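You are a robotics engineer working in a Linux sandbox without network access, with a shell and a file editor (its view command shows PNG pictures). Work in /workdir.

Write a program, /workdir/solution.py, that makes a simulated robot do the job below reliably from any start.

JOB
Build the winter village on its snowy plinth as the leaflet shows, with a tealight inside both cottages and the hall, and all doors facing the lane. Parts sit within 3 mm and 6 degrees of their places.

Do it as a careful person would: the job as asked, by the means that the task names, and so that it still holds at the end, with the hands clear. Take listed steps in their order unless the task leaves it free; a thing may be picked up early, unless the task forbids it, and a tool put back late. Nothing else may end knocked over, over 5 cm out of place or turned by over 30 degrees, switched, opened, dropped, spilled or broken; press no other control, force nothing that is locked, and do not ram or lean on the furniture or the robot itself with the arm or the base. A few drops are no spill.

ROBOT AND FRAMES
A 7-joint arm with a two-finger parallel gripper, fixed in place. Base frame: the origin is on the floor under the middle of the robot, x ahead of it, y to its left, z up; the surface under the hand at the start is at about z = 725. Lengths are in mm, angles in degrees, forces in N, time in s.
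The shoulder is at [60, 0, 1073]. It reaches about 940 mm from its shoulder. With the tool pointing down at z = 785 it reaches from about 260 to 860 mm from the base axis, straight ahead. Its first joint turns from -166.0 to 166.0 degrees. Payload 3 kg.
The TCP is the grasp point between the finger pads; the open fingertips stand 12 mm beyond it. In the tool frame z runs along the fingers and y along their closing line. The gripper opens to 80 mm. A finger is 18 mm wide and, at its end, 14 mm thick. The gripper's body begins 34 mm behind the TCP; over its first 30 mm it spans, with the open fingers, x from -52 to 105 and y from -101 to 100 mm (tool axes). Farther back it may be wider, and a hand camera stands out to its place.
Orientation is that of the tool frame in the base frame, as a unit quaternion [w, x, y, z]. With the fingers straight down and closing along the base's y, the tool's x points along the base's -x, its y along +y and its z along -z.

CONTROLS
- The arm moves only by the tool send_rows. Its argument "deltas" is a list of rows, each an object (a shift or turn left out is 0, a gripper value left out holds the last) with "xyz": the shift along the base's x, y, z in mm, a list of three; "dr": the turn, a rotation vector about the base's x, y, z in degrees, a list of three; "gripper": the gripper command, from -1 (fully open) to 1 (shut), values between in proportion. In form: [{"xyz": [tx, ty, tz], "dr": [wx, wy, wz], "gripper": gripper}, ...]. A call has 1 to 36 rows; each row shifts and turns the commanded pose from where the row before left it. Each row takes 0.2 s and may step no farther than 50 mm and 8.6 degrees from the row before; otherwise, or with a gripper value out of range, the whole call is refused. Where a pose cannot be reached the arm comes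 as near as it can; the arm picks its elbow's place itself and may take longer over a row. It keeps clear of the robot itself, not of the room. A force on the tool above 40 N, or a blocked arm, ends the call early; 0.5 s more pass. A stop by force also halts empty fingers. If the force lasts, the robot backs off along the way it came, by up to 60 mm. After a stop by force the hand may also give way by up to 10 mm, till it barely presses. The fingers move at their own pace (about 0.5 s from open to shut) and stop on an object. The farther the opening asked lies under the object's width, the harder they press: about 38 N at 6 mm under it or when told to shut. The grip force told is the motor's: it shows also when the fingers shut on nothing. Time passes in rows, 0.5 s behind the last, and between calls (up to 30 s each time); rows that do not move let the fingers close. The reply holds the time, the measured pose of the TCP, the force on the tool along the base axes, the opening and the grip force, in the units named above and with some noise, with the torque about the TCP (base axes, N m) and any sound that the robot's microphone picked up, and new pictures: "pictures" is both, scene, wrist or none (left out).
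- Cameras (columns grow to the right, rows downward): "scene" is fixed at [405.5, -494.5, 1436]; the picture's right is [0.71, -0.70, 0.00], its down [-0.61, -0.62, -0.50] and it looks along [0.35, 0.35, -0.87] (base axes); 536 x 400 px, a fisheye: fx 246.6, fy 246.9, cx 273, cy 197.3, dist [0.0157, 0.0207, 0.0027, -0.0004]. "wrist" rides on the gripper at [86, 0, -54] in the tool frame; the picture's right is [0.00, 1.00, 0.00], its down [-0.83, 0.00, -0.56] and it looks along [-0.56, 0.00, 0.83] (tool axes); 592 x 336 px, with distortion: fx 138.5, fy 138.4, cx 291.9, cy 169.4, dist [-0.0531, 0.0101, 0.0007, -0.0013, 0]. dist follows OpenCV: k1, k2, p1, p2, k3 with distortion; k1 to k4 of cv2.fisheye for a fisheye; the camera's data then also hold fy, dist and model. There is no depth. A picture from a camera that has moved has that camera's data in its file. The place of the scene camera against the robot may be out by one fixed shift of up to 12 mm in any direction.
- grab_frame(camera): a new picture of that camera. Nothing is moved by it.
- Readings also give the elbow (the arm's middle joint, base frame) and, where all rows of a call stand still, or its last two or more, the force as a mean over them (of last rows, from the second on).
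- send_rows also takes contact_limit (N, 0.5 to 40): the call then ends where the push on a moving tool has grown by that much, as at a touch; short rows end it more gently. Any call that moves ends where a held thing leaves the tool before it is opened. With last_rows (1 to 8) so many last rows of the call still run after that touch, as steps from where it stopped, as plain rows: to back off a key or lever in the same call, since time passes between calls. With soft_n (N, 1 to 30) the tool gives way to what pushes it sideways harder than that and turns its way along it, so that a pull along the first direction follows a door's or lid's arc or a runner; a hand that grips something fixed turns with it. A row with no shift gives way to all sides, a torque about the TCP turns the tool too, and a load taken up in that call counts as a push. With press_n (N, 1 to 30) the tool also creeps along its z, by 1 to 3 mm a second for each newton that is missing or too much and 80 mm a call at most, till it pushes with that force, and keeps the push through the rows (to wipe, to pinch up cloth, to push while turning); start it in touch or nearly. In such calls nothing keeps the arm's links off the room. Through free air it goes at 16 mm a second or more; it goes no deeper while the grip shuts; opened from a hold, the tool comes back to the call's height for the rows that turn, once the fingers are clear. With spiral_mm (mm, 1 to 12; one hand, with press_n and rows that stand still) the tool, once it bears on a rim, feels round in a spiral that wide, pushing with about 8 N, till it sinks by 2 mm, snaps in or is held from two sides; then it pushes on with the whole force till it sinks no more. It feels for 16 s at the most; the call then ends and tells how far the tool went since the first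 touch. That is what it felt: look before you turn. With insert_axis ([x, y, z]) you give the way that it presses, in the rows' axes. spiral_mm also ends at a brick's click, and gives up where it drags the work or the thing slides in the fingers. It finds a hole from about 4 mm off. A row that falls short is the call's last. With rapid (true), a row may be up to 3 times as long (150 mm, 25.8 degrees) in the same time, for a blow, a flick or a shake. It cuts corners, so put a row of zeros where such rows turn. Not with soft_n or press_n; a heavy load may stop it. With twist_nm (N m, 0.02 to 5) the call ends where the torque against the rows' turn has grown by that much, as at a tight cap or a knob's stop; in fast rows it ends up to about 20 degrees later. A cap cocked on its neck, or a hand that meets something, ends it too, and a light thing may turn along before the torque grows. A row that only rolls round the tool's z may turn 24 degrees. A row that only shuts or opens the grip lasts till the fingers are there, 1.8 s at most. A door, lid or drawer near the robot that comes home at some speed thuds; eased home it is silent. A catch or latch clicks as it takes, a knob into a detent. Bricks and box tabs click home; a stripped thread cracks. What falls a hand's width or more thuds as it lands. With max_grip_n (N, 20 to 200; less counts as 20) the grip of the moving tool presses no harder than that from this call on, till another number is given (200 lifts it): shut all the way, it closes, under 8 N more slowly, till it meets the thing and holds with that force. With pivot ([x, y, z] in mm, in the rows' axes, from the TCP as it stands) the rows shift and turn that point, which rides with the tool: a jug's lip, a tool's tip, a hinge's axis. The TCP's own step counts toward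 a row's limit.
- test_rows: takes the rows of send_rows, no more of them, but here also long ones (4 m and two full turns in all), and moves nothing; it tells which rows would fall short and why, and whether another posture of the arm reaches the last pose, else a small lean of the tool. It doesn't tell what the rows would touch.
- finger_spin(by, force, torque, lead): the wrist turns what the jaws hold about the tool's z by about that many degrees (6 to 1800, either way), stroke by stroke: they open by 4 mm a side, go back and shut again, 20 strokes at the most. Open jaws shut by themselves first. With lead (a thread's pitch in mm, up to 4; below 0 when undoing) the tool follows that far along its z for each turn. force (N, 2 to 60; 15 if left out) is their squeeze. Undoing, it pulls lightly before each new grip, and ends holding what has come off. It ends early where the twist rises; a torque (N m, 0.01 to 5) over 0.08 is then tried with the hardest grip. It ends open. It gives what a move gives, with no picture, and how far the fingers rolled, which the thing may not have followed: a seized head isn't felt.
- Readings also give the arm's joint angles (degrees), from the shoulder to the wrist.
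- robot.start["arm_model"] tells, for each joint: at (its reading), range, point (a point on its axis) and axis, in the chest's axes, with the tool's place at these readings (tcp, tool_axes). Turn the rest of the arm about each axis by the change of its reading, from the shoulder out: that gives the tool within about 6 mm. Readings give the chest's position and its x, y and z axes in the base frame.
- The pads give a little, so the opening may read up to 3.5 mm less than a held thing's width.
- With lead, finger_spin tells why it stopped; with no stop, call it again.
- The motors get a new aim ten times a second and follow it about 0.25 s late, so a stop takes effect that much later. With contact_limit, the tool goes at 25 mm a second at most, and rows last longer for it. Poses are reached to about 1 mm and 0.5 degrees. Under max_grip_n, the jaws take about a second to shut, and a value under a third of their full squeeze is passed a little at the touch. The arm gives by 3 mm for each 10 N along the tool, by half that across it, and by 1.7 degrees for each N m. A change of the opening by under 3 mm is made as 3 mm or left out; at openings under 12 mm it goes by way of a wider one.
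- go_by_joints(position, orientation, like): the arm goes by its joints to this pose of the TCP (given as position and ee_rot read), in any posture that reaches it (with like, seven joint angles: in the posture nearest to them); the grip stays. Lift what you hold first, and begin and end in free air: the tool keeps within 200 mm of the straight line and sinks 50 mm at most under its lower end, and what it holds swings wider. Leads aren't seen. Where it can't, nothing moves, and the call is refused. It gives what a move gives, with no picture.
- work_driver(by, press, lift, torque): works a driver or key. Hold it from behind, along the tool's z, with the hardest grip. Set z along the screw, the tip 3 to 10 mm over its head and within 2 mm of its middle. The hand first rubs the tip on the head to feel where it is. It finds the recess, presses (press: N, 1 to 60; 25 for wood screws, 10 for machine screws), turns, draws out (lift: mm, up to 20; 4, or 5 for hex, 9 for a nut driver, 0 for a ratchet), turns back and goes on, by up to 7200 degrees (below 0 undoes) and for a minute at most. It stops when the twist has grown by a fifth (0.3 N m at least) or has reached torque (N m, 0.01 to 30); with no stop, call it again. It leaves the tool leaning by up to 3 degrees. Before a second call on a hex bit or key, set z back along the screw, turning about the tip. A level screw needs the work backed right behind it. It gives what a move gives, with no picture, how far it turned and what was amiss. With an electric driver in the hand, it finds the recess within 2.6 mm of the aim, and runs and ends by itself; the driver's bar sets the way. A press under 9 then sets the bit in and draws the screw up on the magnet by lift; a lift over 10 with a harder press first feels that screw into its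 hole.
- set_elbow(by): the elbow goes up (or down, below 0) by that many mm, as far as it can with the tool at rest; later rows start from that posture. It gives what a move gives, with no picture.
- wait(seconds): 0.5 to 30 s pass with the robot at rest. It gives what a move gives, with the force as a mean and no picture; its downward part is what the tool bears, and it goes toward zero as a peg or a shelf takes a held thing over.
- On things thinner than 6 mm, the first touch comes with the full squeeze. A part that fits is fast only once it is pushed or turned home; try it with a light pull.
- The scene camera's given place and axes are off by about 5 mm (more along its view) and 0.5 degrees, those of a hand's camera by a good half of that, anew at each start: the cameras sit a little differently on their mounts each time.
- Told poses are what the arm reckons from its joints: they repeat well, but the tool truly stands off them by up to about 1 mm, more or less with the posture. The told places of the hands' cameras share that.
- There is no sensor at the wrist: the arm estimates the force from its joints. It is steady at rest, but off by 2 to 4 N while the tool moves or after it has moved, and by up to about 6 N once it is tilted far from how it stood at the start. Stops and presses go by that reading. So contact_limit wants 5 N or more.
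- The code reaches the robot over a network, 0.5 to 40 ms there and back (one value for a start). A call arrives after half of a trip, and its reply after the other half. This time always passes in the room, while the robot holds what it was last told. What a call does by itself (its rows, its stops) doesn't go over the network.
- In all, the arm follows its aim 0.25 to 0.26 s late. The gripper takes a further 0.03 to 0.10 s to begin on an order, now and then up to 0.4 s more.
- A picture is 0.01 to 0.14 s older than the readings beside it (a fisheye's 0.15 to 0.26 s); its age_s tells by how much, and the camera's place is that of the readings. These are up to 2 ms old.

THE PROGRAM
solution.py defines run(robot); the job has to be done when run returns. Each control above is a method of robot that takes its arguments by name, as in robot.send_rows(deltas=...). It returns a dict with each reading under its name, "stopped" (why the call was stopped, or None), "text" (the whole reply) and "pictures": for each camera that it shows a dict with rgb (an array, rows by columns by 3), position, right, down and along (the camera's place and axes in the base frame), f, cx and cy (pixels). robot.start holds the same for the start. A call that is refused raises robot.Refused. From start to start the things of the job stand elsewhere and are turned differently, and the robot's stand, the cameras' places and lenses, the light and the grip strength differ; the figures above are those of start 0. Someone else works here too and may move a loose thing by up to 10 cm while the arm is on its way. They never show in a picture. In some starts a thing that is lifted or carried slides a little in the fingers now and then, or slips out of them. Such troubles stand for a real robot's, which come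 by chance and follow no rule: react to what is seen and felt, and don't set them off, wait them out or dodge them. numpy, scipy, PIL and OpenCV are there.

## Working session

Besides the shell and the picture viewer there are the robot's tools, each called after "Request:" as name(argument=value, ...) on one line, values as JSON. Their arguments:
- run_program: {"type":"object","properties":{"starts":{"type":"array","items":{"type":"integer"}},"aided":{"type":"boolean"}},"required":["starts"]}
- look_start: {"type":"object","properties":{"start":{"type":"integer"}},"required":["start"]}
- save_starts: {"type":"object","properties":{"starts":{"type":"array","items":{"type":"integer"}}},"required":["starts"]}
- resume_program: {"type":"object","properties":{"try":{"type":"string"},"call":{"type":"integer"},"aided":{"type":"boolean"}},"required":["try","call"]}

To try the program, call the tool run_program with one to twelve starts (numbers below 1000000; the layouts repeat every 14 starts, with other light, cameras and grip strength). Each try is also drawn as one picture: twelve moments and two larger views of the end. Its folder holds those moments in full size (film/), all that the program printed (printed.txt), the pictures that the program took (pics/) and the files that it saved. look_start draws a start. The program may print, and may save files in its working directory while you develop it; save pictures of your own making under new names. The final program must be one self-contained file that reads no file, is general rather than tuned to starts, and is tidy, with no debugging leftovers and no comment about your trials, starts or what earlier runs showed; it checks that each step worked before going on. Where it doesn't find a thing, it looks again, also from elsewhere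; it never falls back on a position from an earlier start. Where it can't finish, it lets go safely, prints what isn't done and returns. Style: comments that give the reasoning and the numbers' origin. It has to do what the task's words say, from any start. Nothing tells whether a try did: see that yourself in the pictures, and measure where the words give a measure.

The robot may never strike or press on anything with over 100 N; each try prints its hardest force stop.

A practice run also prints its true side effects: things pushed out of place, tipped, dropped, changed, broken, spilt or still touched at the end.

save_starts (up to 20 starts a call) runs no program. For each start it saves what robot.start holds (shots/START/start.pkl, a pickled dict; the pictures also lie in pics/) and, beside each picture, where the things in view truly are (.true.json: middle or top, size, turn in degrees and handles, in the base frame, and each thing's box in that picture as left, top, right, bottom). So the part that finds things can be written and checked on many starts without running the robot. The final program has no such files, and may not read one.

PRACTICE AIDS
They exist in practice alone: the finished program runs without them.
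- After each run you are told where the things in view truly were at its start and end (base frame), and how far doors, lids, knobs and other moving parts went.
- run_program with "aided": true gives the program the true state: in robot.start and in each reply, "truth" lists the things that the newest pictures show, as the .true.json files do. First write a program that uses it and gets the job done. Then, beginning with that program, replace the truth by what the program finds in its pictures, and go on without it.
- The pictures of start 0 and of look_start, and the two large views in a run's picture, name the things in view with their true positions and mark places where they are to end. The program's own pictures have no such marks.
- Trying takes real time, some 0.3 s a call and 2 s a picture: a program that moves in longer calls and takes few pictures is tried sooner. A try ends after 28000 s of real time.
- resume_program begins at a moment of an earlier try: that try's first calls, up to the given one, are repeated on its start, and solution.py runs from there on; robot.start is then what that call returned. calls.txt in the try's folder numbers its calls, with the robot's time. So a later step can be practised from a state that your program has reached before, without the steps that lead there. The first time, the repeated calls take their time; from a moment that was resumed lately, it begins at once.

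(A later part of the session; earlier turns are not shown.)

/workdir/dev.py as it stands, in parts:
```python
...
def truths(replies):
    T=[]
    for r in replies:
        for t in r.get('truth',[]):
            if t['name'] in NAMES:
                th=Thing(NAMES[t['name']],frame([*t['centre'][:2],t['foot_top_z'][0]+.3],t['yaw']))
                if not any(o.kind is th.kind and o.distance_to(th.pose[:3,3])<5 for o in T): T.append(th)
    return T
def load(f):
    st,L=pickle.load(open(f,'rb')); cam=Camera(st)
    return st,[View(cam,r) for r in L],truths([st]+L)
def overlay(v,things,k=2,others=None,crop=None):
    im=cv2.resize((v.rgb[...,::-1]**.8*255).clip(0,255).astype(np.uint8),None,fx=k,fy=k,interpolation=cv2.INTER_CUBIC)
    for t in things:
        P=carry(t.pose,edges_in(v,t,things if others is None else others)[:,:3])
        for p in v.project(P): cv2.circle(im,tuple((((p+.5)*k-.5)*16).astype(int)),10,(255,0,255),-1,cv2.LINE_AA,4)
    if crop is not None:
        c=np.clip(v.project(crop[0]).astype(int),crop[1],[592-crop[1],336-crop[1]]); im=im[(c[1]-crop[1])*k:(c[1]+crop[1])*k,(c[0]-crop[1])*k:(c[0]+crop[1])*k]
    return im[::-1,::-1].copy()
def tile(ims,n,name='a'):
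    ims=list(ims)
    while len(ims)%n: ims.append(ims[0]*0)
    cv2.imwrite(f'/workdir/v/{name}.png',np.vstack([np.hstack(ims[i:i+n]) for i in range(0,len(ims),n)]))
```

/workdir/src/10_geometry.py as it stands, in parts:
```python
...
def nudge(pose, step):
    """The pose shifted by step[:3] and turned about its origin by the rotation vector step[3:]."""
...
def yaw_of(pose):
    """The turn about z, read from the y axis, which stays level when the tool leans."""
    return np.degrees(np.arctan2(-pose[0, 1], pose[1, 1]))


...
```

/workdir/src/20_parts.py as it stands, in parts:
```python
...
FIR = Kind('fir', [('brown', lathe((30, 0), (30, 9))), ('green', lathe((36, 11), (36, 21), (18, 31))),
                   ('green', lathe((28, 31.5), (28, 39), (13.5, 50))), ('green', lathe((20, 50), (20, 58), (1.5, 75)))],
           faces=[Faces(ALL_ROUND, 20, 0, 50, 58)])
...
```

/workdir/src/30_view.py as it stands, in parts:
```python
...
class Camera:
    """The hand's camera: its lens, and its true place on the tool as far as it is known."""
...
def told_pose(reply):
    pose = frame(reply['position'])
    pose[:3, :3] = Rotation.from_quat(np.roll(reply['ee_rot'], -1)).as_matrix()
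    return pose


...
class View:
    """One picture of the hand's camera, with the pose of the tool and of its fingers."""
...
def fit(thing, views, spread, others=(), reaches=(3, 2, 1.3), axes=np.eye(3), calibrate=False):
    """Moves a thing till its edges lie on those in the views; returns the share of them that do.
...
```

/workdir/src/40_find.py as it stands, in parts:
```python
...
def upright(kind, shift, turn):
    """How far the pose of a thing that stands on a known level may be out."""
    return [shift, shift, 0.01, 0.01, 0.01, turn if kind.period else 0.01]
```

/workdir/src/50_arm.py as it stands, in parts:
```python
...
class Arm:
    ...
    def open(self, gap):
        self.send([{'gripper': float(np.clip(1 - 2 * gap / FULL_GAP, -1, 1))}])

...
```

Request:
run_program(starts=[1,4,5], aided=true)

```text
start 1: the program ran to its end; ended at 762 s after 548 calls; force stops 0; side effects: none; picture: runs/017_start1/film.png
truly, at the start (base frame, mm): snowy plinth middle [458.0, 354.0, 736.0], turned -45.0 degrees; battery tealight middle [424.0, 603.0, 743.0], turned 20.0 degrees; red cottage middle [640.0, 95.0, 756.0], turned -89.0 degrees; short snowy roof middle [760.0, 190.0, 754.0], turned 46.0 degrees; battery tealight middle [573.0, 464.0, 743.0], turned -76.0 degrees; cream church hall middle [49.0, 570.0, 756.0], turned 5.0 degrees; long snowy roof middle [185.0, 530.0, 755.0], turned 42.0 degrees; battery tealight middle [620.0, 406.0, 743.0], turned -138.0 degrees; blue cottage middle [288.0, 654.0, 756.0], turned -26.0 degrees; short snowy roof middle [677.0, -58.0, 754.0], turned 179.0 degrees; cream church tower middle [210.0, 787.0, 769.0], turned -53.0 degrees; brown belfry middle [444.0, 676.0, 744.0], turned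 -115.0 degrees; teal spire middle [414.0, 773.0, 756.0], turned -116.0 degrees; green wooden fir middle [402.0, 176.0, 762.0], turned 179.0 degrees; green wooden fir middle [496.0, 65.0, 762.0], turned 94.0 degrees; green wooden fir middle [585.0, -13.0, 762.0], turned -16.0 degrees
truly, at the end (base frame, mm): snowy plinth middle [458.0, 354.0, 736.0], turned -45.0 degrees; red cottage middle [369.0, 498.0, 771.0], turned -45.0 degrees; short snowy roof middle [605.0, 264.0, 824.0], turned -45.0 degrees; cream church hall middle [518.0, 366.0, 771.0], turned -45.0 degrees; long snowy roof middle [518.0, 366.0, 825.0], turned 135.0 degrees; blue cottage middle [605.0, 264.0, 771.0], turned -45.0 degrees; short snowy roof middle [369.0, 498.0, 824.0], turned 135.0 degrees; cream church tower middle [450.0, 433.0, 784.0], turned -45.0 degrees; brown belfry middle [450.0, 433.0, 840.0], turned 44.0 degrees; teal spire middle [450.0, 433.0, 884.0], turned 45.0 degrees; green wooden fir middle [402.0, 176.0, 762.0], turned 179.0 degrees; green wooden fir middle [496.0, 65.0, 762.0], turned 94.0 degrees; green wooden fir middle [279.0, 443.0, 777.0], turned -76.0 degrees; black lamp post middle [330.0, 393.0, 777.0], turned -132.0 degrees; black lamp post middle [463.0, 252.0, 777.0], turned 122.0 degrees; brown picket fence middle [389.0, 335.0, 760.0], turned -45.0 degrees
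 0.0] 75.4 ]
   register [ 0.   0.   0.2 -0.  -0.1 -0. ]
 placed fence call 419 t 582.1 off [-0.6  0.1  0. ] no truth
 pick lamp call 431 True merit 0.40 lean 0 h 67 gap 14.2 of 17
   register [-0.1 -0.   0.1 -0.  -0.1  0. ]
   register [-0.2 -0.2  0.1 -0.  -0.1  0. ]
   [ 445 send_rows t 616.0 stopped in row 5: the force on the tool changed by as much as was asked; the commanded pose now lies on the row's line, as far along as the tool got ["stopped in row 5: the force on the tool changed by as much as was asked; the commanded pose now lies on the row's line, as far along as the tool got"] [-1.0, -0.6, 0.4] 14.0 ]
   register [ 0.1 -0.1  0.3  0.  -0.1  0. ]
 placed left lamp call 448 t 618.4 off [-0.7 -0.4  0. ] no truth
 pick lamp call 483 True merit 0.42 lean 0 h 67 gap 14.6 of 17
   register [-0.1  0.4  0.1  0.  -0.   0. ]
   register [-0.2  0.2  0.   0.  -0.1 -0. ]
   register [-0.3  0.   0.1  0.  -0.1  0. ]
 placed right lamp call 501 t 700.8 off [-0.6 -0.5  0. ] no truth
 pick fir call 514 True merit 0.31 lean 0 h 62 gap 19.6 of 20
   register [-0.1  0.1  0.1  0.  -0.   0. ]
   register [ 0.2 -0.1 -0.1  0.  -0.   0. ]
   [ 529 send_rows t 735.4 stopped in row 5: the force on the tool changed by as much as was asked; the commanded pose now lies on the row's line, as far along as the tool got ["stopped in row 5: the force on the tool changed by as much as was asked; the commanded pose now lies on the row's line, as far along as the tool got"] [0.6, -1.5, 2.0] 19.6 ]
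   register [ 0.1 -0.1  0.1  0.  -0.   0. ]
 placed left fir call 532 t 737.6 off [ 0.  -0.8  0. ] err [0.7 0.4] z -0.2 yaw 0.0
   SEEK ['fir'] [496.6  65.  762.4] 2
 pick fir call 536 False merit 0.20 lean 12 h 62 gap 31.6 of 20
   SEEK ['fir'] [497.7  65.8 762.4] 2
 pick fir call 539 False merit 0.20 lean 12 h 62 gap 31.6 of 20
   SEEK ['fir'] [497.9  65.6 762.4] 2
 pick fir call 542 False merit 0.20 lean 12 h 62 gap 31.6 of 20
   SEEK ['fir'] [498.   65.6 762.4] 2
 pick fir call 545 False merit 0.20 lean 12 h 62 gap 31.6 of 20
   SEEK ['fir'] [497.9  65.8 762.4] 2
 pick fir call 548 False merit 0.20 lean 12 h 62 gap 31.6 of 20
Traceback (most recent call last):
  File "solution.py", line 1442, in run
    try: Builder(spy).build()
         ~~~~~~~~~~~~~~~~~~^^
  File "solution.py", line 1398, in build
    self.take(step)
    ~~~~~~~~~^^^^^^
  File "solution.py", line 1393, in take
    raise Setback('it does not stay in one place')
<run_path>.Setback: it does not stay in one place
cpu 39

start 4: the program ran to its end; ended at 227 s after 148 calls; force stops 0; side effects: none; picture: runs/017_start4/film.png
truly, at the start (base frame, mm): snowy plinth middle [511.0, -100.0, 736.0], turned -90.0 degrees; battery tealight middle [688.0, -105.0, 743.0], turned 36.0 degrees; red cottage middle [528.0, -398.0, 756.0], turned -58.0 degrees; short snowy roof middle [739.0, -398.0, 754.0], turned 158.0 degrees; battery tealight middle [670.0, -31.0, 743.0], turned 10.0 degrees; cream church hall middle [353.0, 286.0, 756.0], turned -82.0 degrees; long snowy roof middle [757.0, 248.0, 755.0], turned 60.0 degrees; battery tealight middle [664.0, -261.0, 743.0], turned 118.0 degrees; blue cottage middle [675.0, 69.0, 756.0], turned -180.0 degrees; short snowy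 roof middle [368.0, -510.0, 754.0], turned 138.0 degrees; cream church tower middle [359.0, 1.0, 769.0], turned -119.0 degrees; brown belfry middle [530.0, 270.0, 744.0], turned 4.0 degrees; teal spire middle [485.0, 333.0, 756.0], turned 92.0 degrees; green wooden fir middle [431.0, -380.0, 762.0], turned 24.0 degrees; green wooden fir middle [639.0, -452.0, 762.0], turned 144.0 degrees; green wooden fir middle [557.0, -502.0, 762.0], turned -150.0 degrees
truly, at the end (base frame, mm): snowy plinth middle [511.0, -100.0, 736.0], turned -90.0 degrees; battery tealight middle [561.0, -134.0, 753.0], turned 125.0 degrees; red cottage middle [528.0, -398.0, 756.0], turned -58.0 degrees; short snowy roof middle [739.0, -398.0, 754.0], turned 158.0 degrees; battery tealight middle [552.0, -268.0, 753.0], turned 11.0 degrees; cream church hall middle [353.0, 286.0, 756.0], turned -82.0 degrees; long snowy roof middle [757.0, 248.0, 755.0], turned 60.0 degrees; battery tealight middle [551.0, 65.0, 753.0], turned 43.0 degrees; blue cottage middle [675.0, 69.0, 756.0], turned -180.0 degrees; short snowy roof middle [368.0, -510.0, 754.0], turned 138.0 degrees; cream church tower middle [359.0, 1.0, 769.0], turned -119.0 degrees; brown belfry middle [530.0, 270.0, 744.0], turned 4.0 degrees; teal spire middle [485.0, 333.0, 756.0], turned 92.0 degrees; green wooden fir middle [431.0, -380.0, 762.0], turned 24.0 degrees; green wooden fir middle [639.0, -452.0, 762.0], turned 144.0 degrees; green wooden fir middle [557.0, -502.0, 762.0], turned -150.0 degrees
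True merit 0.29 lean 0 h 25 gap 36.4 of 38
   register [-0.2 -0.3 -0.4 -0.  -0.  -0. ]
   register [-0.2 -0.4 -0.2 -0.  -0.   0. ]
   [ 70 send_rows t 131.3 stopped in row 7: the force on the tool changed by as much as was asked; the commanded pose now lies on the row's line, as far along as the tool got ["stopped in row 7: the force on the tool changed by as much as was asked; the commanded pose now lies on the row's line, as far along as the tool got"] [-0.8, -0.3, 0.2] 36.4 ]
   register [-0.  -0.1 -0.4  0.  -0.   0. ]
 placed red cottage's tealight call 73 t 134.1 off [-0.5  0.4  0. ] err [-0.3  0.2] z 1.6 yaw 0.0
 pick tealight call 85 True merit 0.30 lean 0 h 25 gap 36.4 of 38
   register [ 0.   0.  -0.1  0.   0.  -0. ]
   register [-0.  -0.1 -0.3  0.   0.  -0. ]
   register [ 0.   0.2 -0.2  0.  -0.   0. ]
 placed hall's tealight call 100 t 168.1 off [ 0.  -0.3 -0. ] err [ 0.1 -0.5] z 1.6 yaw 0.0
 pick tealight call 112 True merit 0.11 lean 12 h 27 gap 36.2 of 38
   register [ 0.1 -0.  -0.2  0.1 -0.1  0. ]
   register [ 0.1 -0.   0.1  0.1 -0.   0. ]
   [ 126 send_rows t 199.0 stopped in row 6: the force on the tool changed by as much as was asked; the commanded pose now lies on the row's line, as far along as the tool got ["stopped in row 6: the force on the tool changed by as much as was asked; the commanded pose now lies on the row's line, as far along as the tool got"] [-1.0, 0.1, 1.1] 36.2 ]
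   register [ 0.1  0.2 -0.1  0.1 -0.   0. ]
 placed blue cottage's tealight call 129 t 201.6 off [-0.  -0.4  0. ] err [-1.  -0.6] z 1.6 yaw 0.0
   SEEK ['fir'] [ 431.4 -380.2  763.1] 15
 pick red cottage call 136 False merit 0.94 lean 0 h 52 gap 70.2 of 58
   SEEK ['fir'] [ 431.1 -380.2  763.1] 15
 pick red cottage call 139 False merit 0.94 lean 0 h 52 gap 70.2 of 58
   SEEK ['fir'] [ 431.  -379.8  763.1] 15
 pick red cottage call 142 False merit 0.94 lean 0 h 52 gap 70.2 of 58
   SEEK ['fir'] [ 431.2 -379.5  763.1] 15
 pick red cottage call 145 False merit 0.94 lean 0 h 52 gap 70.2 of 58
   SEEK ['fir'] [ 431.3 -379.5  763.1] 15
 pick red cottage call 148 False merit 0.94 lean 0 h 52 gap 70.2 of 58
Traceback (most recent call last):
  File "solution.py", line 1442, in run
    try: Builder(spy).build()
         ~~~~~~~~~~~~~~~~~~^^
  File "solution.py", line 1398, in build
    self.take(step)
    ~~~~~~~~~^^^^^^
  File "solution.py", line 1393, in take
    raise Setback('it does not stay in one place')
<run_path>.Setback: it does not stay in one place
cpu 24

start 5: the program ran to its end; ended at 116 s after 58 calls; force stops 0; side effects: none; picture: runs/017_start5/film.png
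truly, at the start (base frame, mm): snowy plinth middle [503.0, 291.0, 736.0], turned -45.0 degrees; battery tealight middle [657.0, 383.0, 743.0], turned 135.0 degrees; red cottage middle [790.0, -141.0, 756.0], turned -145.0 degrees; short snowy roof middle [742.0, 65.0, 754.0], turned 102.0 degrees; battery tealight middle [781.0, 256.0, 743.0], turned -50.0 degrees; cream church hall middle [192.0, 396.0, 756.0], turned 107.0 degrees; long snowy roof middle [285.0, 503.0, 755.0], turned 76.0 degrees; battery tealight middle [727.0, 305.0, 743.0], turned 11.0 degrees; blue cottage middle [313.0, 676.0, 756.0], turned -163.0 degrees; short snowy roof middle [656.0, -89.0, 754.0], turned -90.0 degrees; cream church tower middle [223.0, 736.0, 769.0], turned 48.0 degrees; brown belfry middle [158.0, 549.0, 744.0], turned 176.0 degrees; teal spire middle [245.0, 628.0, 756.0], turned 43.0 degrees; green wooden fir middle [921.0, 182.0, 762.0], turned 52.0 degrees; green wooden fir middle [848.0, -25.0, 762.0], turned 39.0 degrees; green wooden fir middle [904.0, 43.0, 762.0], turned -58.0 degrees
truly, at the end (base frame, mm): snowy plinth middle [503.0, 291.0, 736.0], turned -45.0 degrees; battery tealight middle [415.0, 435.0, 755.0], turned 40.0 degrees; red cottage middle [790.0, -141.0, 756.0], turned -145.0 degrees; short snowy roof middle [742.0, 65.0, 754.0], turned 102.0 degrees; battery tealight middle [781.0, 256.0, 743.0], turned -50.0 degrees; cream church hall middle [192.0, 396.0, 756.0], turned 107.0 degrees; long snowy roof middle [285.0, 503.0, 755.0], turned 76.0 degrees; battery tealight middle [727.0, 305.0, 743.0], turned 11.0 degrees; blue cottage middle [313.0, 676.0, 756.0], turned -163.0 degrees; short snowy roof middle [656.0, -89.0, 754.0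], turned -90.0 degrees; cream church tower middle [223.0, 736.0, 769.0], turned 48.0 degrees; brown belfry middle [158.0, 549.0, 744.0], turned 176.0 degrees; teal spire middle [245.0, 628.0, 756.0], turned 43.0 degrees; green wooden fir middle [921.0, 182.0, 762.0], turned 52.0 degrees; green wooden fir middle [848.0, -25.0, 762.0], turned 39.0 degrees; green wooden fir middle [904.0, 43.0, 762.0], turned -58.0 degrees
survey 18 level 724.92 mount [ 0.3 -2.2  0.4  0.   0.1  0.1] plinth err [ 0.1 -0.2] z -0.1 yaw 0.0
 pick tealight call 56 True merit 0.29 lean 0 h 25 gap 36.5 of 38
   [ 58 send_rows t 116.0 stopped in row 6: the held thing left the tool; the commanded pose is now the measured one ['heard: thud', 'stopped in row 6: the held thing left the tool; the commanded pose is now the measured one'] [1.6, -1.3, 1.2] 0.0 ]
Traceback (most recent call last):
  File "solution.py", line 1442, in run
    try: Builder(spy).build()
         ~~~~~~~~~~~~~~~~~~^^
  File "solution.py", line 1398, in build
    self.take(step)
    ~~~~~~~~~^^^^^^
  File "solution.py", line 1392, in take
    return self.place(step, plan)
           ~~~~~~~~~~^^^^^^^^^^^^
  File "solution.py", line 1433, in g
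    r=f(self,*a,**k); after(self,r,*a); return r
  File "solution.py", line 1363, in place
    if not self.travel(raised(seat @ plan.turn @ invert(self.hold), max([part.kind.depth, *inside]) + 10)):
           ~~~~~~~~~~~^^^^^^^^^^^^^^^^^^^^^^^^^^^^^^^^^^^^^^^^^^^^^^^^^^^^^^^^^^^^^^^^^^^^^^^^^^^^^^^^^^^^
  File "solution.py", line 1295, in travel
    self.arm.follow(legs, goal)
    ~~~~~~~~~~~~~~~^^^^^^^^^^^^
  File "solution.py", line 938, in follow
    raise Setback(self.reply['stopped'])
<run_path>.Setback: stopped in row 6: the held thing left the tool; the commanded pose is now the measured one
cpu 18
```

```bash
cd /workdir; for d in runs/017_*; do echo $d; grep -v '^  File\|^    [a-z~^ ]\|register' $d/printed.txt | cut -c1-170 | head -45; done
```

```text
runs/017_start1
survey 17 level 724.86 mount [ 0.5  2.6 -0.1 -0.3 -0.2 -0. ] plinth err [0.1 0.2] z -0.1 yaw 0.2
 pick tealight call 55 True merit 0.28 lean 0 h 25 gap 36.4 of 38
 placed red cottage's tealight call 72 t 129.6 off [-0.6  0.4  0. ] err [-0.3  0.3] z 0.8 yaw 0.0
 pick tealight call 84 True merit 0.30 lean 0 h 25 gap 36.4 of 38
   [ 93 send_rows t 159.9 stopped in row 7: the force on the tool changed by as much as was asked; the commanded pose now lies on the row's line, as far along as the tool
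 placed hall's tealight call 96 t 162.5 off [ 0.8  0.5 -0. ] err [0.3 0.2] z 0.9 yaw 0.0
 pick tealight call 108 True merit 0.31 lean 0 h 25 gap 36.2 of 38
   [ 122 send_rows t 193.9 stopped in row 7: the force on the tool changed by as much as was asked; the commanded pose now lies on the row's line, as far along as the too
 placed blue cottage's tealight call 125 t 196.5 off [ 0.5 -0.  -0. ] err [1.  0.2] z 0.9 yaw 0.0
 pick red cottage call 138 True merit 0.94 lean 0 h 52 gap 57.6 of 58
 placed red cottage call 156 t 236.9 off [-0.3 -1.1 -0. ] err [-0.  -0.2] z -0.2 yaw -0.1
 pick hall call 169 True merit 0.97 lean 0 h 52 gap 57.6 of 58
   [ 184 send_rows t 274.8 stopped in row 5: the force on the tool changed by as much as was asked; the commanded pose now lies on the row's line, as far along as the too
 placed hall call 187 t 277.4 off [ 0.3  0.4 -0. ] err [-0.2  0.2] z -0.1 yaw 0.4
 pick blue cottage call 199 True merit 0.94 lean 0 h 52 gap 57.6 of 58
   [ 214 send_rows t 313.3 stopped in row 5: the force on the tool changed by as much as was asked; the commanded pose now lies on the row's line, as far along as the too
 placed blue cottage call 217 t 315.9 off [-0.2  0.  -0. ] err [0.3 0.2] z -0.1 yaw 0.3
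 pick short roof call 227 True merit 0.88 lean 0 h 49 gap 15.6 of 16
 placed red cottage's roof call 241 t 348.8 off [0.  0.6 0. ] err [-0.   0.5] z -0.2 yaw 0.0
 pick long roof call 254 True merit 0.89 lean 0 h 51 gap 15.6 of 16
   [ 268 send_rows t 380.9 stopped in row 5: the force on the tool changed by as much as was asked; the commanded pose now lies on the row's line, as far along as the too
 placed hall's roof call 271 t 383.3 off [ 0.3  0.7 -0. ] err [0.1 0.9] z -0.1 yaw 0.2
 pick short roof call 283 True merit 0.88 lean 0 h 49 gap 15.6 of 16
   [ 298 send_rows t 416.6 stopped in row 5: the force on the tool changed by as much as was asked; the commanded pose now lies on the row's line, as far along as the too
 placed blue cottage's roof call 301 t 418.8 off [-0.1 -0.3  0. ] err [ 0.2 -0.1] z -0.1 yaw 0.4
 pick tower call 314 True merit 0.75 lean 0 h 78 gap 41.6 of 42
   [ 324 send_rows t 452.8 stopped in row 5: the force on the tool changed by as much as was asked; the commanded pose now lies on the row's line, as far along as the too
 placed tower call 327 t 455.2 off [ 0.1  0.1 -0. ] err [-0.5  0.5] z -0.1 yaw -0.4
 pick belfry call 340 True merit 0.90 lean 0 h 29 gap 37.6 of 38
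 placed belfry call 358 t 497.7 off [-0.2 -0.4  0. ] err [-0.7  1.1] z -0.1 yaw 0.5
 pick spire call 371 True merit -0.08 lean -35 h 24 gap 40.2 of 41
   [ 387 send_rows t 540.7 stopped in row 5: the force on the tool changed by as much as was asked; the commanded pose now lies on the row's line, as far along as the too
 placed spire call 390 t 543.3 off [ 0.5  0.6 -0. ] err [-0.2  0.8] z -0.1 yaw -0.1
 pick fence call 402 True merit 0.17 lean 12 h 23 gap 75.4 of 75
   [ 416 send_rows t 579.5 stopped in row 5: the force on the tool changed by as much as was asked; the commanded pose now lies on the row's line, as far along as the too
 placed fence call 419 t 582.1 off [-0.6  0.1  0. ] no truth
 pick lamp call 431 True merit 0.40 lean 0 h 67 gap 14.2 of 17
   [ 445 send_rows t 616.0 stopped in row 5: the force on the tool changed by as much as was asked; the commanded pose now lies on the row's line, as far along as the too
 placed left lamp call 448 t 618.4 off [-0.7 -0.4  0. ] no truth
 pick lamp call 483 True merit 0.42 lean 0 h 67 gap 14.6 of 17
 placed right lamp call 501 t 700.8 off [-0.6 -0.5  0. ] no truth
 pick fir call 514 True merit 0.31 lean 0 h 62 gap 19.6 of 20
   [ 529 send_rows t 735.4 stopped in row 5: the force on the tool changed by as much as was asked; the commanded pose now lies on the row's line, as far along as the too
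 placed left fir call 532 t 737.6 off [ 0.  -0.8  0. ] err [0.7 0.4] z -0.2 yaw 0.0
   SEEK ['fir'] [496.6  65.  762.4] 2
runs/017_start4
survey 18 level 725.62 mount [ 2.7 -4.9 -3.3  0.1 -0.   0.2] plinth err [ 0.1 -0.2] z 0.6 yaw -0.0
 pick tealight call 56 True merit 0.29 lean 0 h 25 gap 36.4 of 38
   [ 70 send_rows t 131.3 stopped in row 7: the force on the tool changed by as much as was asked; the commanded pose now lies on the row's line, as far along as the tool
 placed red cottage's tealight call 73 t 134.1 off [-0.5  0.4  0. ] err [-0.3  0.2] z 1.6 yaw 0.0
 pick tealight call 85 True merit 0.30 lean 0 h 25 gap 36.4 of 38
 placed hall's tealight call 100 t 168.1 off [ 0.  -0.3 -0. ] err [ 0.1 -0.5] z 1.6 yaw 0.0
 pick tealight call 112 True merit 0.11 lean 12 h 27 gap 36.2 of 38
   [ 126 send_rows t 199.0 stopped in row 6: the force on the tool changed by as much as was asked; the commanded pose now lies on the row's line, as far along as the too
 placed blue cottage's tealight call 129 t 201.6 off [-0.  -0.4  0. ] err [-1.  -0.6] z 1.6 yaw 0.0
   SEEK ['fir'] [ 431.4 -380.2  763.1] 15
 pick red cottage call 136 False merit 0.94 lean 0 h 52 gap 70.2 of 58
   SEEK ['fir'] [ 431.1 -380.2  763.1] 15
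 pick red cottage call 139 False merit 0.94 lean 0 h 52 gap 70.2 of 58
   SEEK ['fir'] [ 431.  -379.8  763.1] 15
 pick red cottage call 142 False merit 0.94 lean 0 h 52 gap 70.2 of 58
   SEEK ['fir'] [ 431.2 -379.5  763.1] 15
 pick red cottage call 145 False merit 0.94 lean 0 h 52 gap 70.2 of 58
   SEEK ['fir'] [ 431.3 -379.5  763.1] 15
 pick red cottage call 148 False merit 0.94 lean 0 h 52 gap 70.2 of 58
Traceback (most recent call last):
<run_path>.Setback: it does not stay in one place
cpu 24
runs/017_start5
survey 18 level 724.92 mount [ 0.3 -2.2  0.4  0.   0.1  0.1] plinth err [ 0.1 -0.2] z -0.1 yaw 0.0
 pick tealight call 56 True merit 0.29 lean 0 h 25 gap 36.5 of 38
   [ 58 send_rows t 116.0 stopped in row 6: the held thing left the tool; the commanded pose is now the measured one ['heard: thud', 'stopped in row 6: the held thing lef
Traceback (most recent call last):
<run_path>.Setback: stopped in row 6: the held thing left the tool; the commanded pose is now the measured one
cpu 18
```

View /workdir/runs/017_start5/film.png

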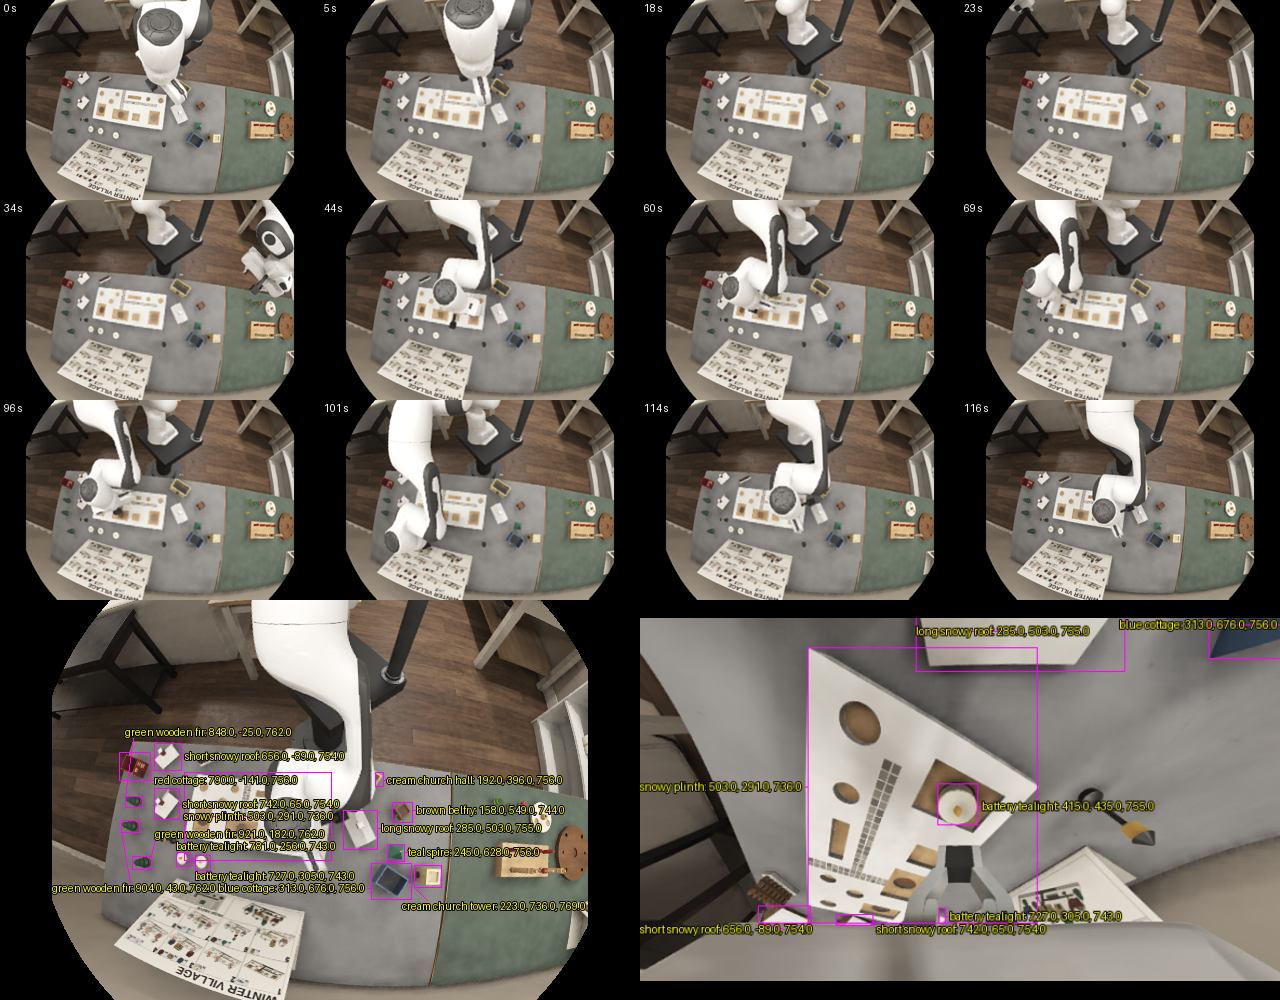

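```bash
cd /workdir && cat > t16.py <<'E'
exec(open('dev.py').read())
ims=[]
for run,mount,calls in (('017_start1',[0.5,2.6,-0.1,-0.3,-0.2,0],None),('017_start4',[2.7,-4.9,-3.3,0.1,0,0.2],None)):
    st,L=pickle.load(open(f'runs/{run}/log.pkl','rb'))
    cam=Camera(st); cam.mount=nudge(cam.told_mount,np.array(mount))
    T=truths([st]+[r for _,_,r in L[:50]])
    idx=[i for i,(_,_,r) in enumerate(L) if r['pictures']]
    for i in ([i for i in idx if 505<i<537] if run[-1]=='1' else [i for i in idx if 130<i<137]):
        v=View(cam,L[i][2]); TT=truths([L[i][2]])
        t=min([t for t in TT if t.kind is FIR],key=lambda t:np.linalg.norm(t.middle-v.tool[:3,3]))
        sh=fit(t,[v],upright(FIR,2,2)); print(run,i,round(sh,2),t.middle,v.tool[:3,3])
        ims+=[overlay(v,[],4,crop=(t.middle,40)),overlay(v,[t],4,crop=(t.middle,40))]
tile(ims[:16],4)
st,L=pickle.load(open(f'runs/017_start5/log.pkl','rb'))
for n,k,r in L[-3:]: print(n,k,r['t'],r['position'],r['finger_gap'])
print([t for t in L[-1][2].get('truth',[]) if 'teal' in t['name']][:2])
E
python t16.py
```

```text
017_start1 508 0.42 [585.9  -11.87 762.8 ] [585.4 -11.9 786.4]
017_start1 517 0.41 [280.04 444.02 793.8 ] [279.4 444.4 819. ]
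017_start1 523 0.44 [280.37 444.45 786.8 ] [279.7 444.8 812.1]
017_start1 531 0.5 [279.62 443.28 777.8 ] [279.5 444.2 847.3]
017_start1 535 0.52 [402.36 176.48 762.8 ] [403.1 175.4 833.3]
017_start4 132 0.53 [ 431.86 -379.68  762.8 ] [ 453.7 -443.6  837.4]
017_start4 135 0.37 [ 430.83 -380.41  762.8 ] [ 528.7 -397.6  845.6]
send_rows {} 109.5 [657.4, 383.3, 749.4] 36.5
send_rows {} 114.4 [400.7, 419.5, 862.8] 36.5
send_rows {} 116.0 [414.7, 435.9, 819.9] 0.0
[{'name': 'battery tealight', 'centre': [415.0, 435.0, 755.0], 'size': [38.0, 38.0, 36.0], 'yaw': 40.0, 'tilt': 8, 'foot_top_z': [734.0, 777.0]}, {'name': 'battery tealight', 'centre': [781.0, 256.0, 743.0], 'size': [38.0, 38.0, 36.0], 'yaw': -50.0, 'tilt': 0, 'foot_top_z': [725.0, 761.0]}]
```

View /workdir/v/a.png

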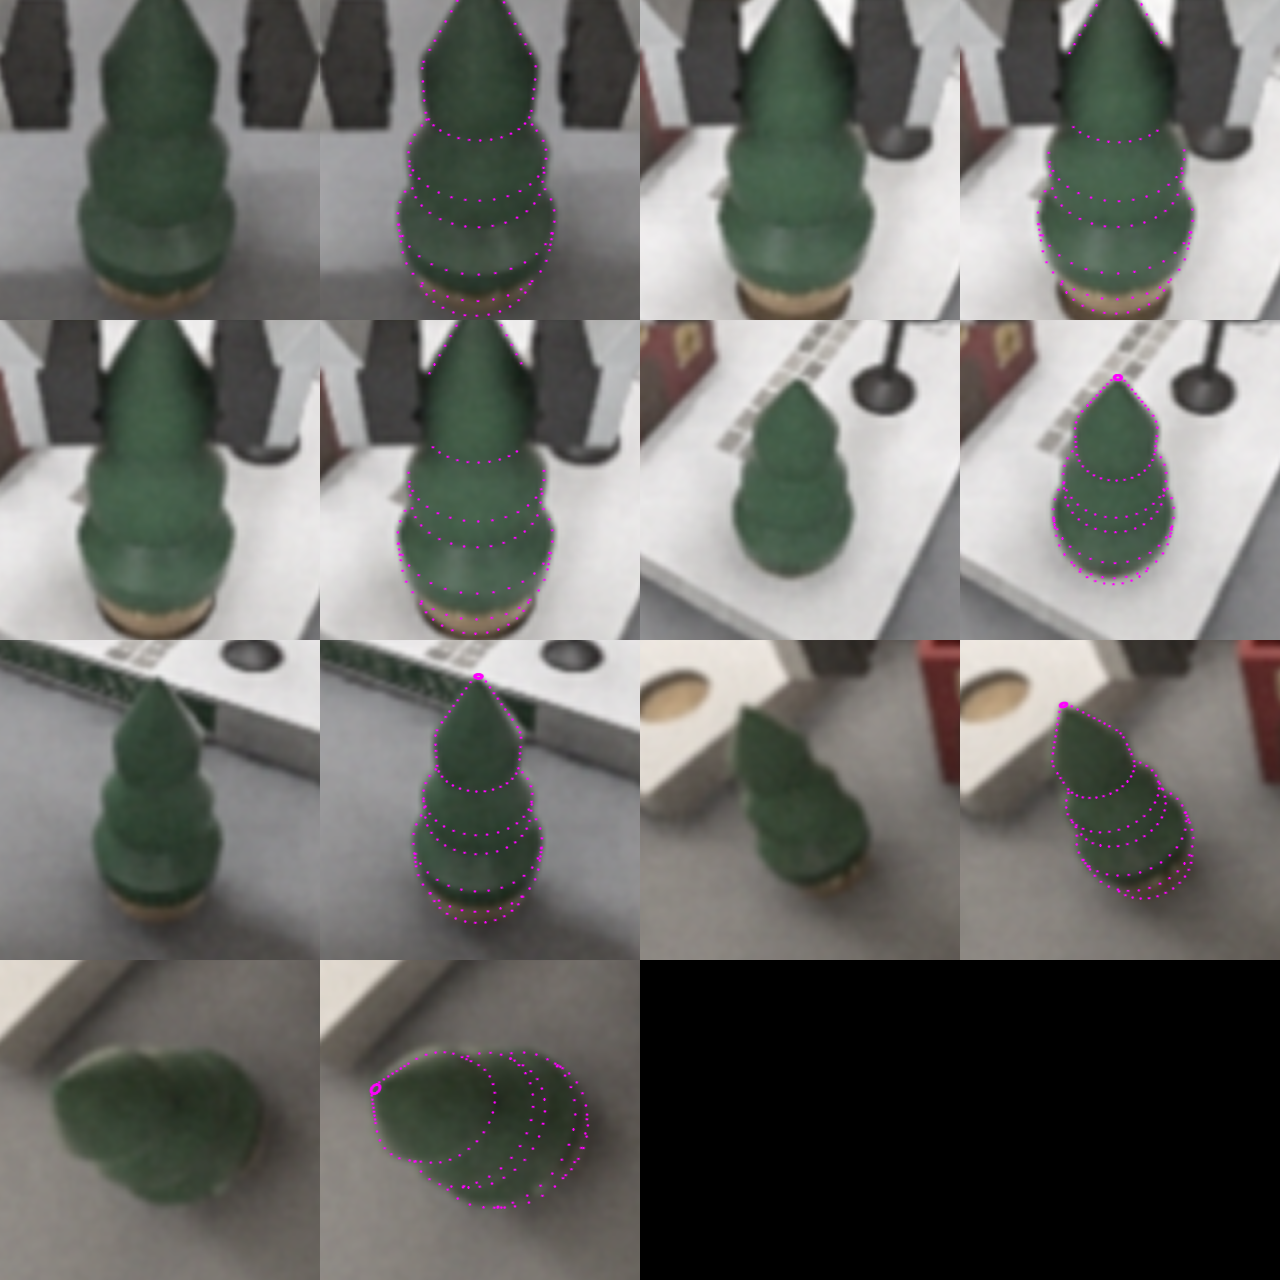

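```bash
cd /workdir && cat > t17.py <<'E'
exec(open('dev.py').read())
st,L=pickle.load(open(f'runs/017_start1/log.pkl','rb'))
last=0
for i,(n,k,r) in list(enumerate(L))[125:158]: print(i+1,n[:4],list(k),round(r['t']-L[i-1][2]['t'],1),r['position'],round(yaw_of(told_pose(r)),2),r['wrist_force'])
E
python t17.py
```

```text
126 send [] 5.9 [593.3, 88.2, 853.9] 1.37 [0.2, -0.8, 0.0]
127 go_b ['position', 'like', 'orientation'] 1.6 [593.2, 87.9, 852.9] 1.38 [-0.1, -0.3, -1.6]
128 send [] 1.8 [639.4, 95.4, 844.6] 1.38 [0.6, -2.0, 0.1]
129 send [] 0.9 [639.3, 95.4, 844.6] 1.38 [0.5, -2.0, 0.1]
130 send ['pictures'] 0.7 [639.3, 95.4, 844.6] 1.38 [0.5, -2.0, 0.1]
131 send [] 1.1 [640.5, 95.5, 813.8] 1.38 [0.7, -0.7, 0.8]
132 send ['contact_limit'] 2.2 [639.4, 94.7, 777.2] 1.38 [-1.0, 0.3, 0.1]
133 send ['pictures'] 0.8 [639.8, 94.7, 777.5] 1.38 [-0.7, -0.2, 0.7]
134 send [] 0.7 [640.5, 94.8, 776.2] 1.38 [-1.2, 0.3, 0.5]
135 send [] 0.8 [640.5, 95.5, 776.4] 1.38 [-1.5, 0.0, 0.3]
136 send [] 0.7 [639.2, 95.8, 776.5] 1.38 [-0.9, 0.3, -0.1]
137 send [] 0.7 [640.6, 95.0, 776.6] 1.49 [-1.0, -0.2, -0.9]
138 send [] 1.5 [640.7, 94.8, 776.6] 1.38 [-0.7, 0.1, -0.8]
139 send [] 4.3 [345.0, 458.7, 892.8] 45.18 [-0.4, -1.2, -0.2]
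140 go_b ['position', 'like', 'orientation'] 1.4 [344.3, 459.1, 892.9] 45.18 [-1.8, -1.6, -0.6]
141 send [] 1.9 [370.1, 499.4, 833.4] 45.18 [0.0, -0.3, -0.2]
142 send ['pictures'] 0.7 [369.7, 499.0, 833.5] 45.18 [0.2, -0.3, -0.2]
143 send [] 0.8 [369.7, 499.0, 833.6] 45.18 [0.2, -0.3, -0.2]
144 send [] 0.7 [369.7, 499.0, 833.5] 45.18 [0.2, -0.3, -0.3]
145 send [] 0.8 [368.5, 498.9, 833.5] 45.18 [0.1, -0.6, -0.4]
146 send [] 0.7 [369.8, 499.6, 833.7] 45.18 [-0.1, -0.5, -1.1]
147 send ['contact_limit'] 1.8 [369.5, 499.5, 801.7] 45.18 [0.3, 0.0, 0.5]
148 send ['pictures'] 0.8 [369.6, 499.4, 801.8] 45.18 [0.2, 0.0, 0.4]
149 send [] 0.7 [369.5, 498.6, 801.7] 45.18 [0.0, -0.6, 0.4]
150 send [] 0.8 [369.3, 499.7, 801.7] 45.18 [0.2, -0.5, 0.2]
151 send [] 0.7 [369.4, 499.7, 801.9] 45.18 [0.1, -0.5, 0.2]
152 send [] 0.7 [369.4, 498.9, 801.7] 45.18 [0.1, -0.1, 0.0]
153 send ['contact_limit'] 1.6 [369.5, 498.5, 791.8] 45.18 [-0.7, -1.1, 4.0]
154 send [] 0.9 [369.6, 498.4, 790.6] 45.18 [-0.6, -0.3, 0.7]
155 send [] 0.9 [368.8, 498.2, 844.5] 45.18 [0.5, -1.0, -0.5]
156 send ['pictures'] 0.8 [369.0, 498.4, 844.5] 45.18 [0.6, -0.8, -0.5]
157 send [] 5.9 [50.6, 540.1, 853.2] -174.27 [1.0, -0.6, 1.8]
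158 go_b ['position', 'like', 'orientation'] 1.7 [50.3, 539.5, 853.5] -174.84 [-0.9, -0.3, 0.3]
```

```bash
cd /workdir; ls; wc -l src/*; cat mk.py; cat x_debug.py
```

```text
bundle.py
col.pkl
d1.py
d2.py
dev.py
dims.py
exp_head.py
faces.py
h1.py
kin.py
lf.py
lib.py
mk.py
mont.py
mounts.pkl
o0.txt
o1.txt
pics
runs
shots
sideview.py
solution.py
src
start0
state.pkl
t1.py
t10.py
t11.py
t12.py
t13.py
t14.py
t15.py
t16.py
t17.py
t2.py
t3.py
t4.py
t5.py
t6.py
t7.py
t8.py
t9.py
v
x_debug.py
x_elbow.py
x_near.py
x_survey.py
   16 src/00_head.py
  186 src/10_geometry.py
  141 src/20_parts.py
  185 src/30_view.py
  279 src/40_find.py
  148 src/50_arm.py
  187 src/60_plan.py
  260 src/70_job.py
 1402 total
import sys,glob
files=sorted(glob.glob('/workdir/src/*.py'))
def source(upto='99'): return ''.join(open(f).read() for f in files if f.split('/')[-1][:2]<=upto)
if __name__=='__main__':
    s=source(sys.argv[2] if len(sys.argv)>2 else '99')
    if len(sys.argv)>1 and sys.argv[1]!='-': s+='\n\n'+open(sys.argv[1]).read()
    open('/workdir/solution.py','w').write(s)
import pickle, traceback, time
np.set_printoptions(suppress=True,precision=1,linewidth=200)
NAMES={'snowy plinth':PLINTH,'battery tealight':TEALIGHT,'red cottage':RED,'blue cottage':BLUE,'short snowy roof':SHORT_ROOF,'long snowy roof':LONG_ROOF,'cream church hall':HALL,'cream church tower':TOWER,'brown belfry':BELFRY,'teal spire':SPIRE,'green wooden fir':FIR,'black lamp post':LAMP,'brown picket fence':FENCE,'winter village leaflet':LEAFLET}
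class Spy:
    def __init__(s,robot): s.r=robot; s.start=robot.start; s.Refused=robot.Refused; s.log=[]; s.n=0
    def __getattr__(s,name):
        def call(**k):
            r=getattr(s.r,name)(**k); s.n+=1
            if name!='test_rows':
                s.log.append((name,{a:b for a,b in k.items() if a!='deltas'},r))
                extra=[l for l in r['text'].split('\n') if l.split(':')[0] not in ('t','position','ee_rot','wrist_force','wrist_torque','finger_gap','finger_force','joint angles','elbow','chest position','chest axes','truth') and 'pics/' not in l and 'joints allow' not in l and not l.startswith('truth') and 'mean' not in l]
                if r['stopped'] or extra: print('   [',s.n,name,'t',r['t'],r['stopped'],extra,r['wrist_force'],r['finger_gap'],']')
            return r
        return call
def lean(p): return round(np.degrees(np.arcsin((frame(yaw=-yaw_of(p))@p)[0,2])))
def true_of(reply,thing):
    c=[t for t in reply.get('truth',[]) if NAMES.get(t['name']) is thing.kind]
    if not c: return None
    t=min(c,key=lambda t:np.linalg.norm(np.array(t['centre'])-thing.middle))
    return t if np.linalg.norm(np.array(t['centre'])-thing.middle)<40 else None
def err(reply,thing):
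    t=true_of(reply,thing)
    if t is None: return 'no truth'
    P=360 if thing.kind.front else thing.kind.period
    return f"err {thing.middle[:2]-t['centre'][:2]} z {thing.pose[2,3]-t['foot_top_z'][0]:.1f} yaw {((yaw_of(thing.pose)-t['yaw']+P/2)%P-P/2 if P else 0):.1f}"
def wrapm(name,after):
    f=getattr(Builder,name)
    def g(self,*a,**k):
        r=f(self,*a,**k); after(self,r,*a); return r
    setattr(Builder,name,g)
wrapm('survey',lambda b,r:print('survey',len(b.loose),'level',round(b.level,2),'mount',step_between(b.arm.camera.told_mount,b.arm.camera.mount),'plinth',err(b.arm.reply,b.plinth)))
wrapm('pick',lambda b,r,part,plan:print(f' pick {part.kind.name} call {b.arm.robot.n} {r} merit {plan.merit:.2f} lean {lean(plan.grip)} h {plan.grip[2,3]:.0f} gap {b.arm.gap} of {plan.width}'))
wrapm('place',lambda b,r,step,plan:print(f' placed {step.name} call {b.arm.robot.n} t {b.arm.reply["t"]} off',step_between(b.seat(step),b.built[step.name].pose)[:3],err(b.arm.reply,b.built[step.name])))
wrapm('register',lambda b,r,view,o:print('   register',step_between(b.plinth.pose,r@b.plinth.pose)))
wrapm('seek',lambda b,r,kinds,around,views:print('   SEEK',[k.name for k in kinds],around,len(b.loose)))
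def run(robot):
    spy=Spy(robot); t0=time.process_time()
    try: Builder(spy).build()
    except Exception: traceback.print_exc(file=__import__('sys').stdout)
    print('cpu',round(time.process_time()-t0))
    pickle.dump((robot.start,spy.log),open('log.pkl','wb'))
```

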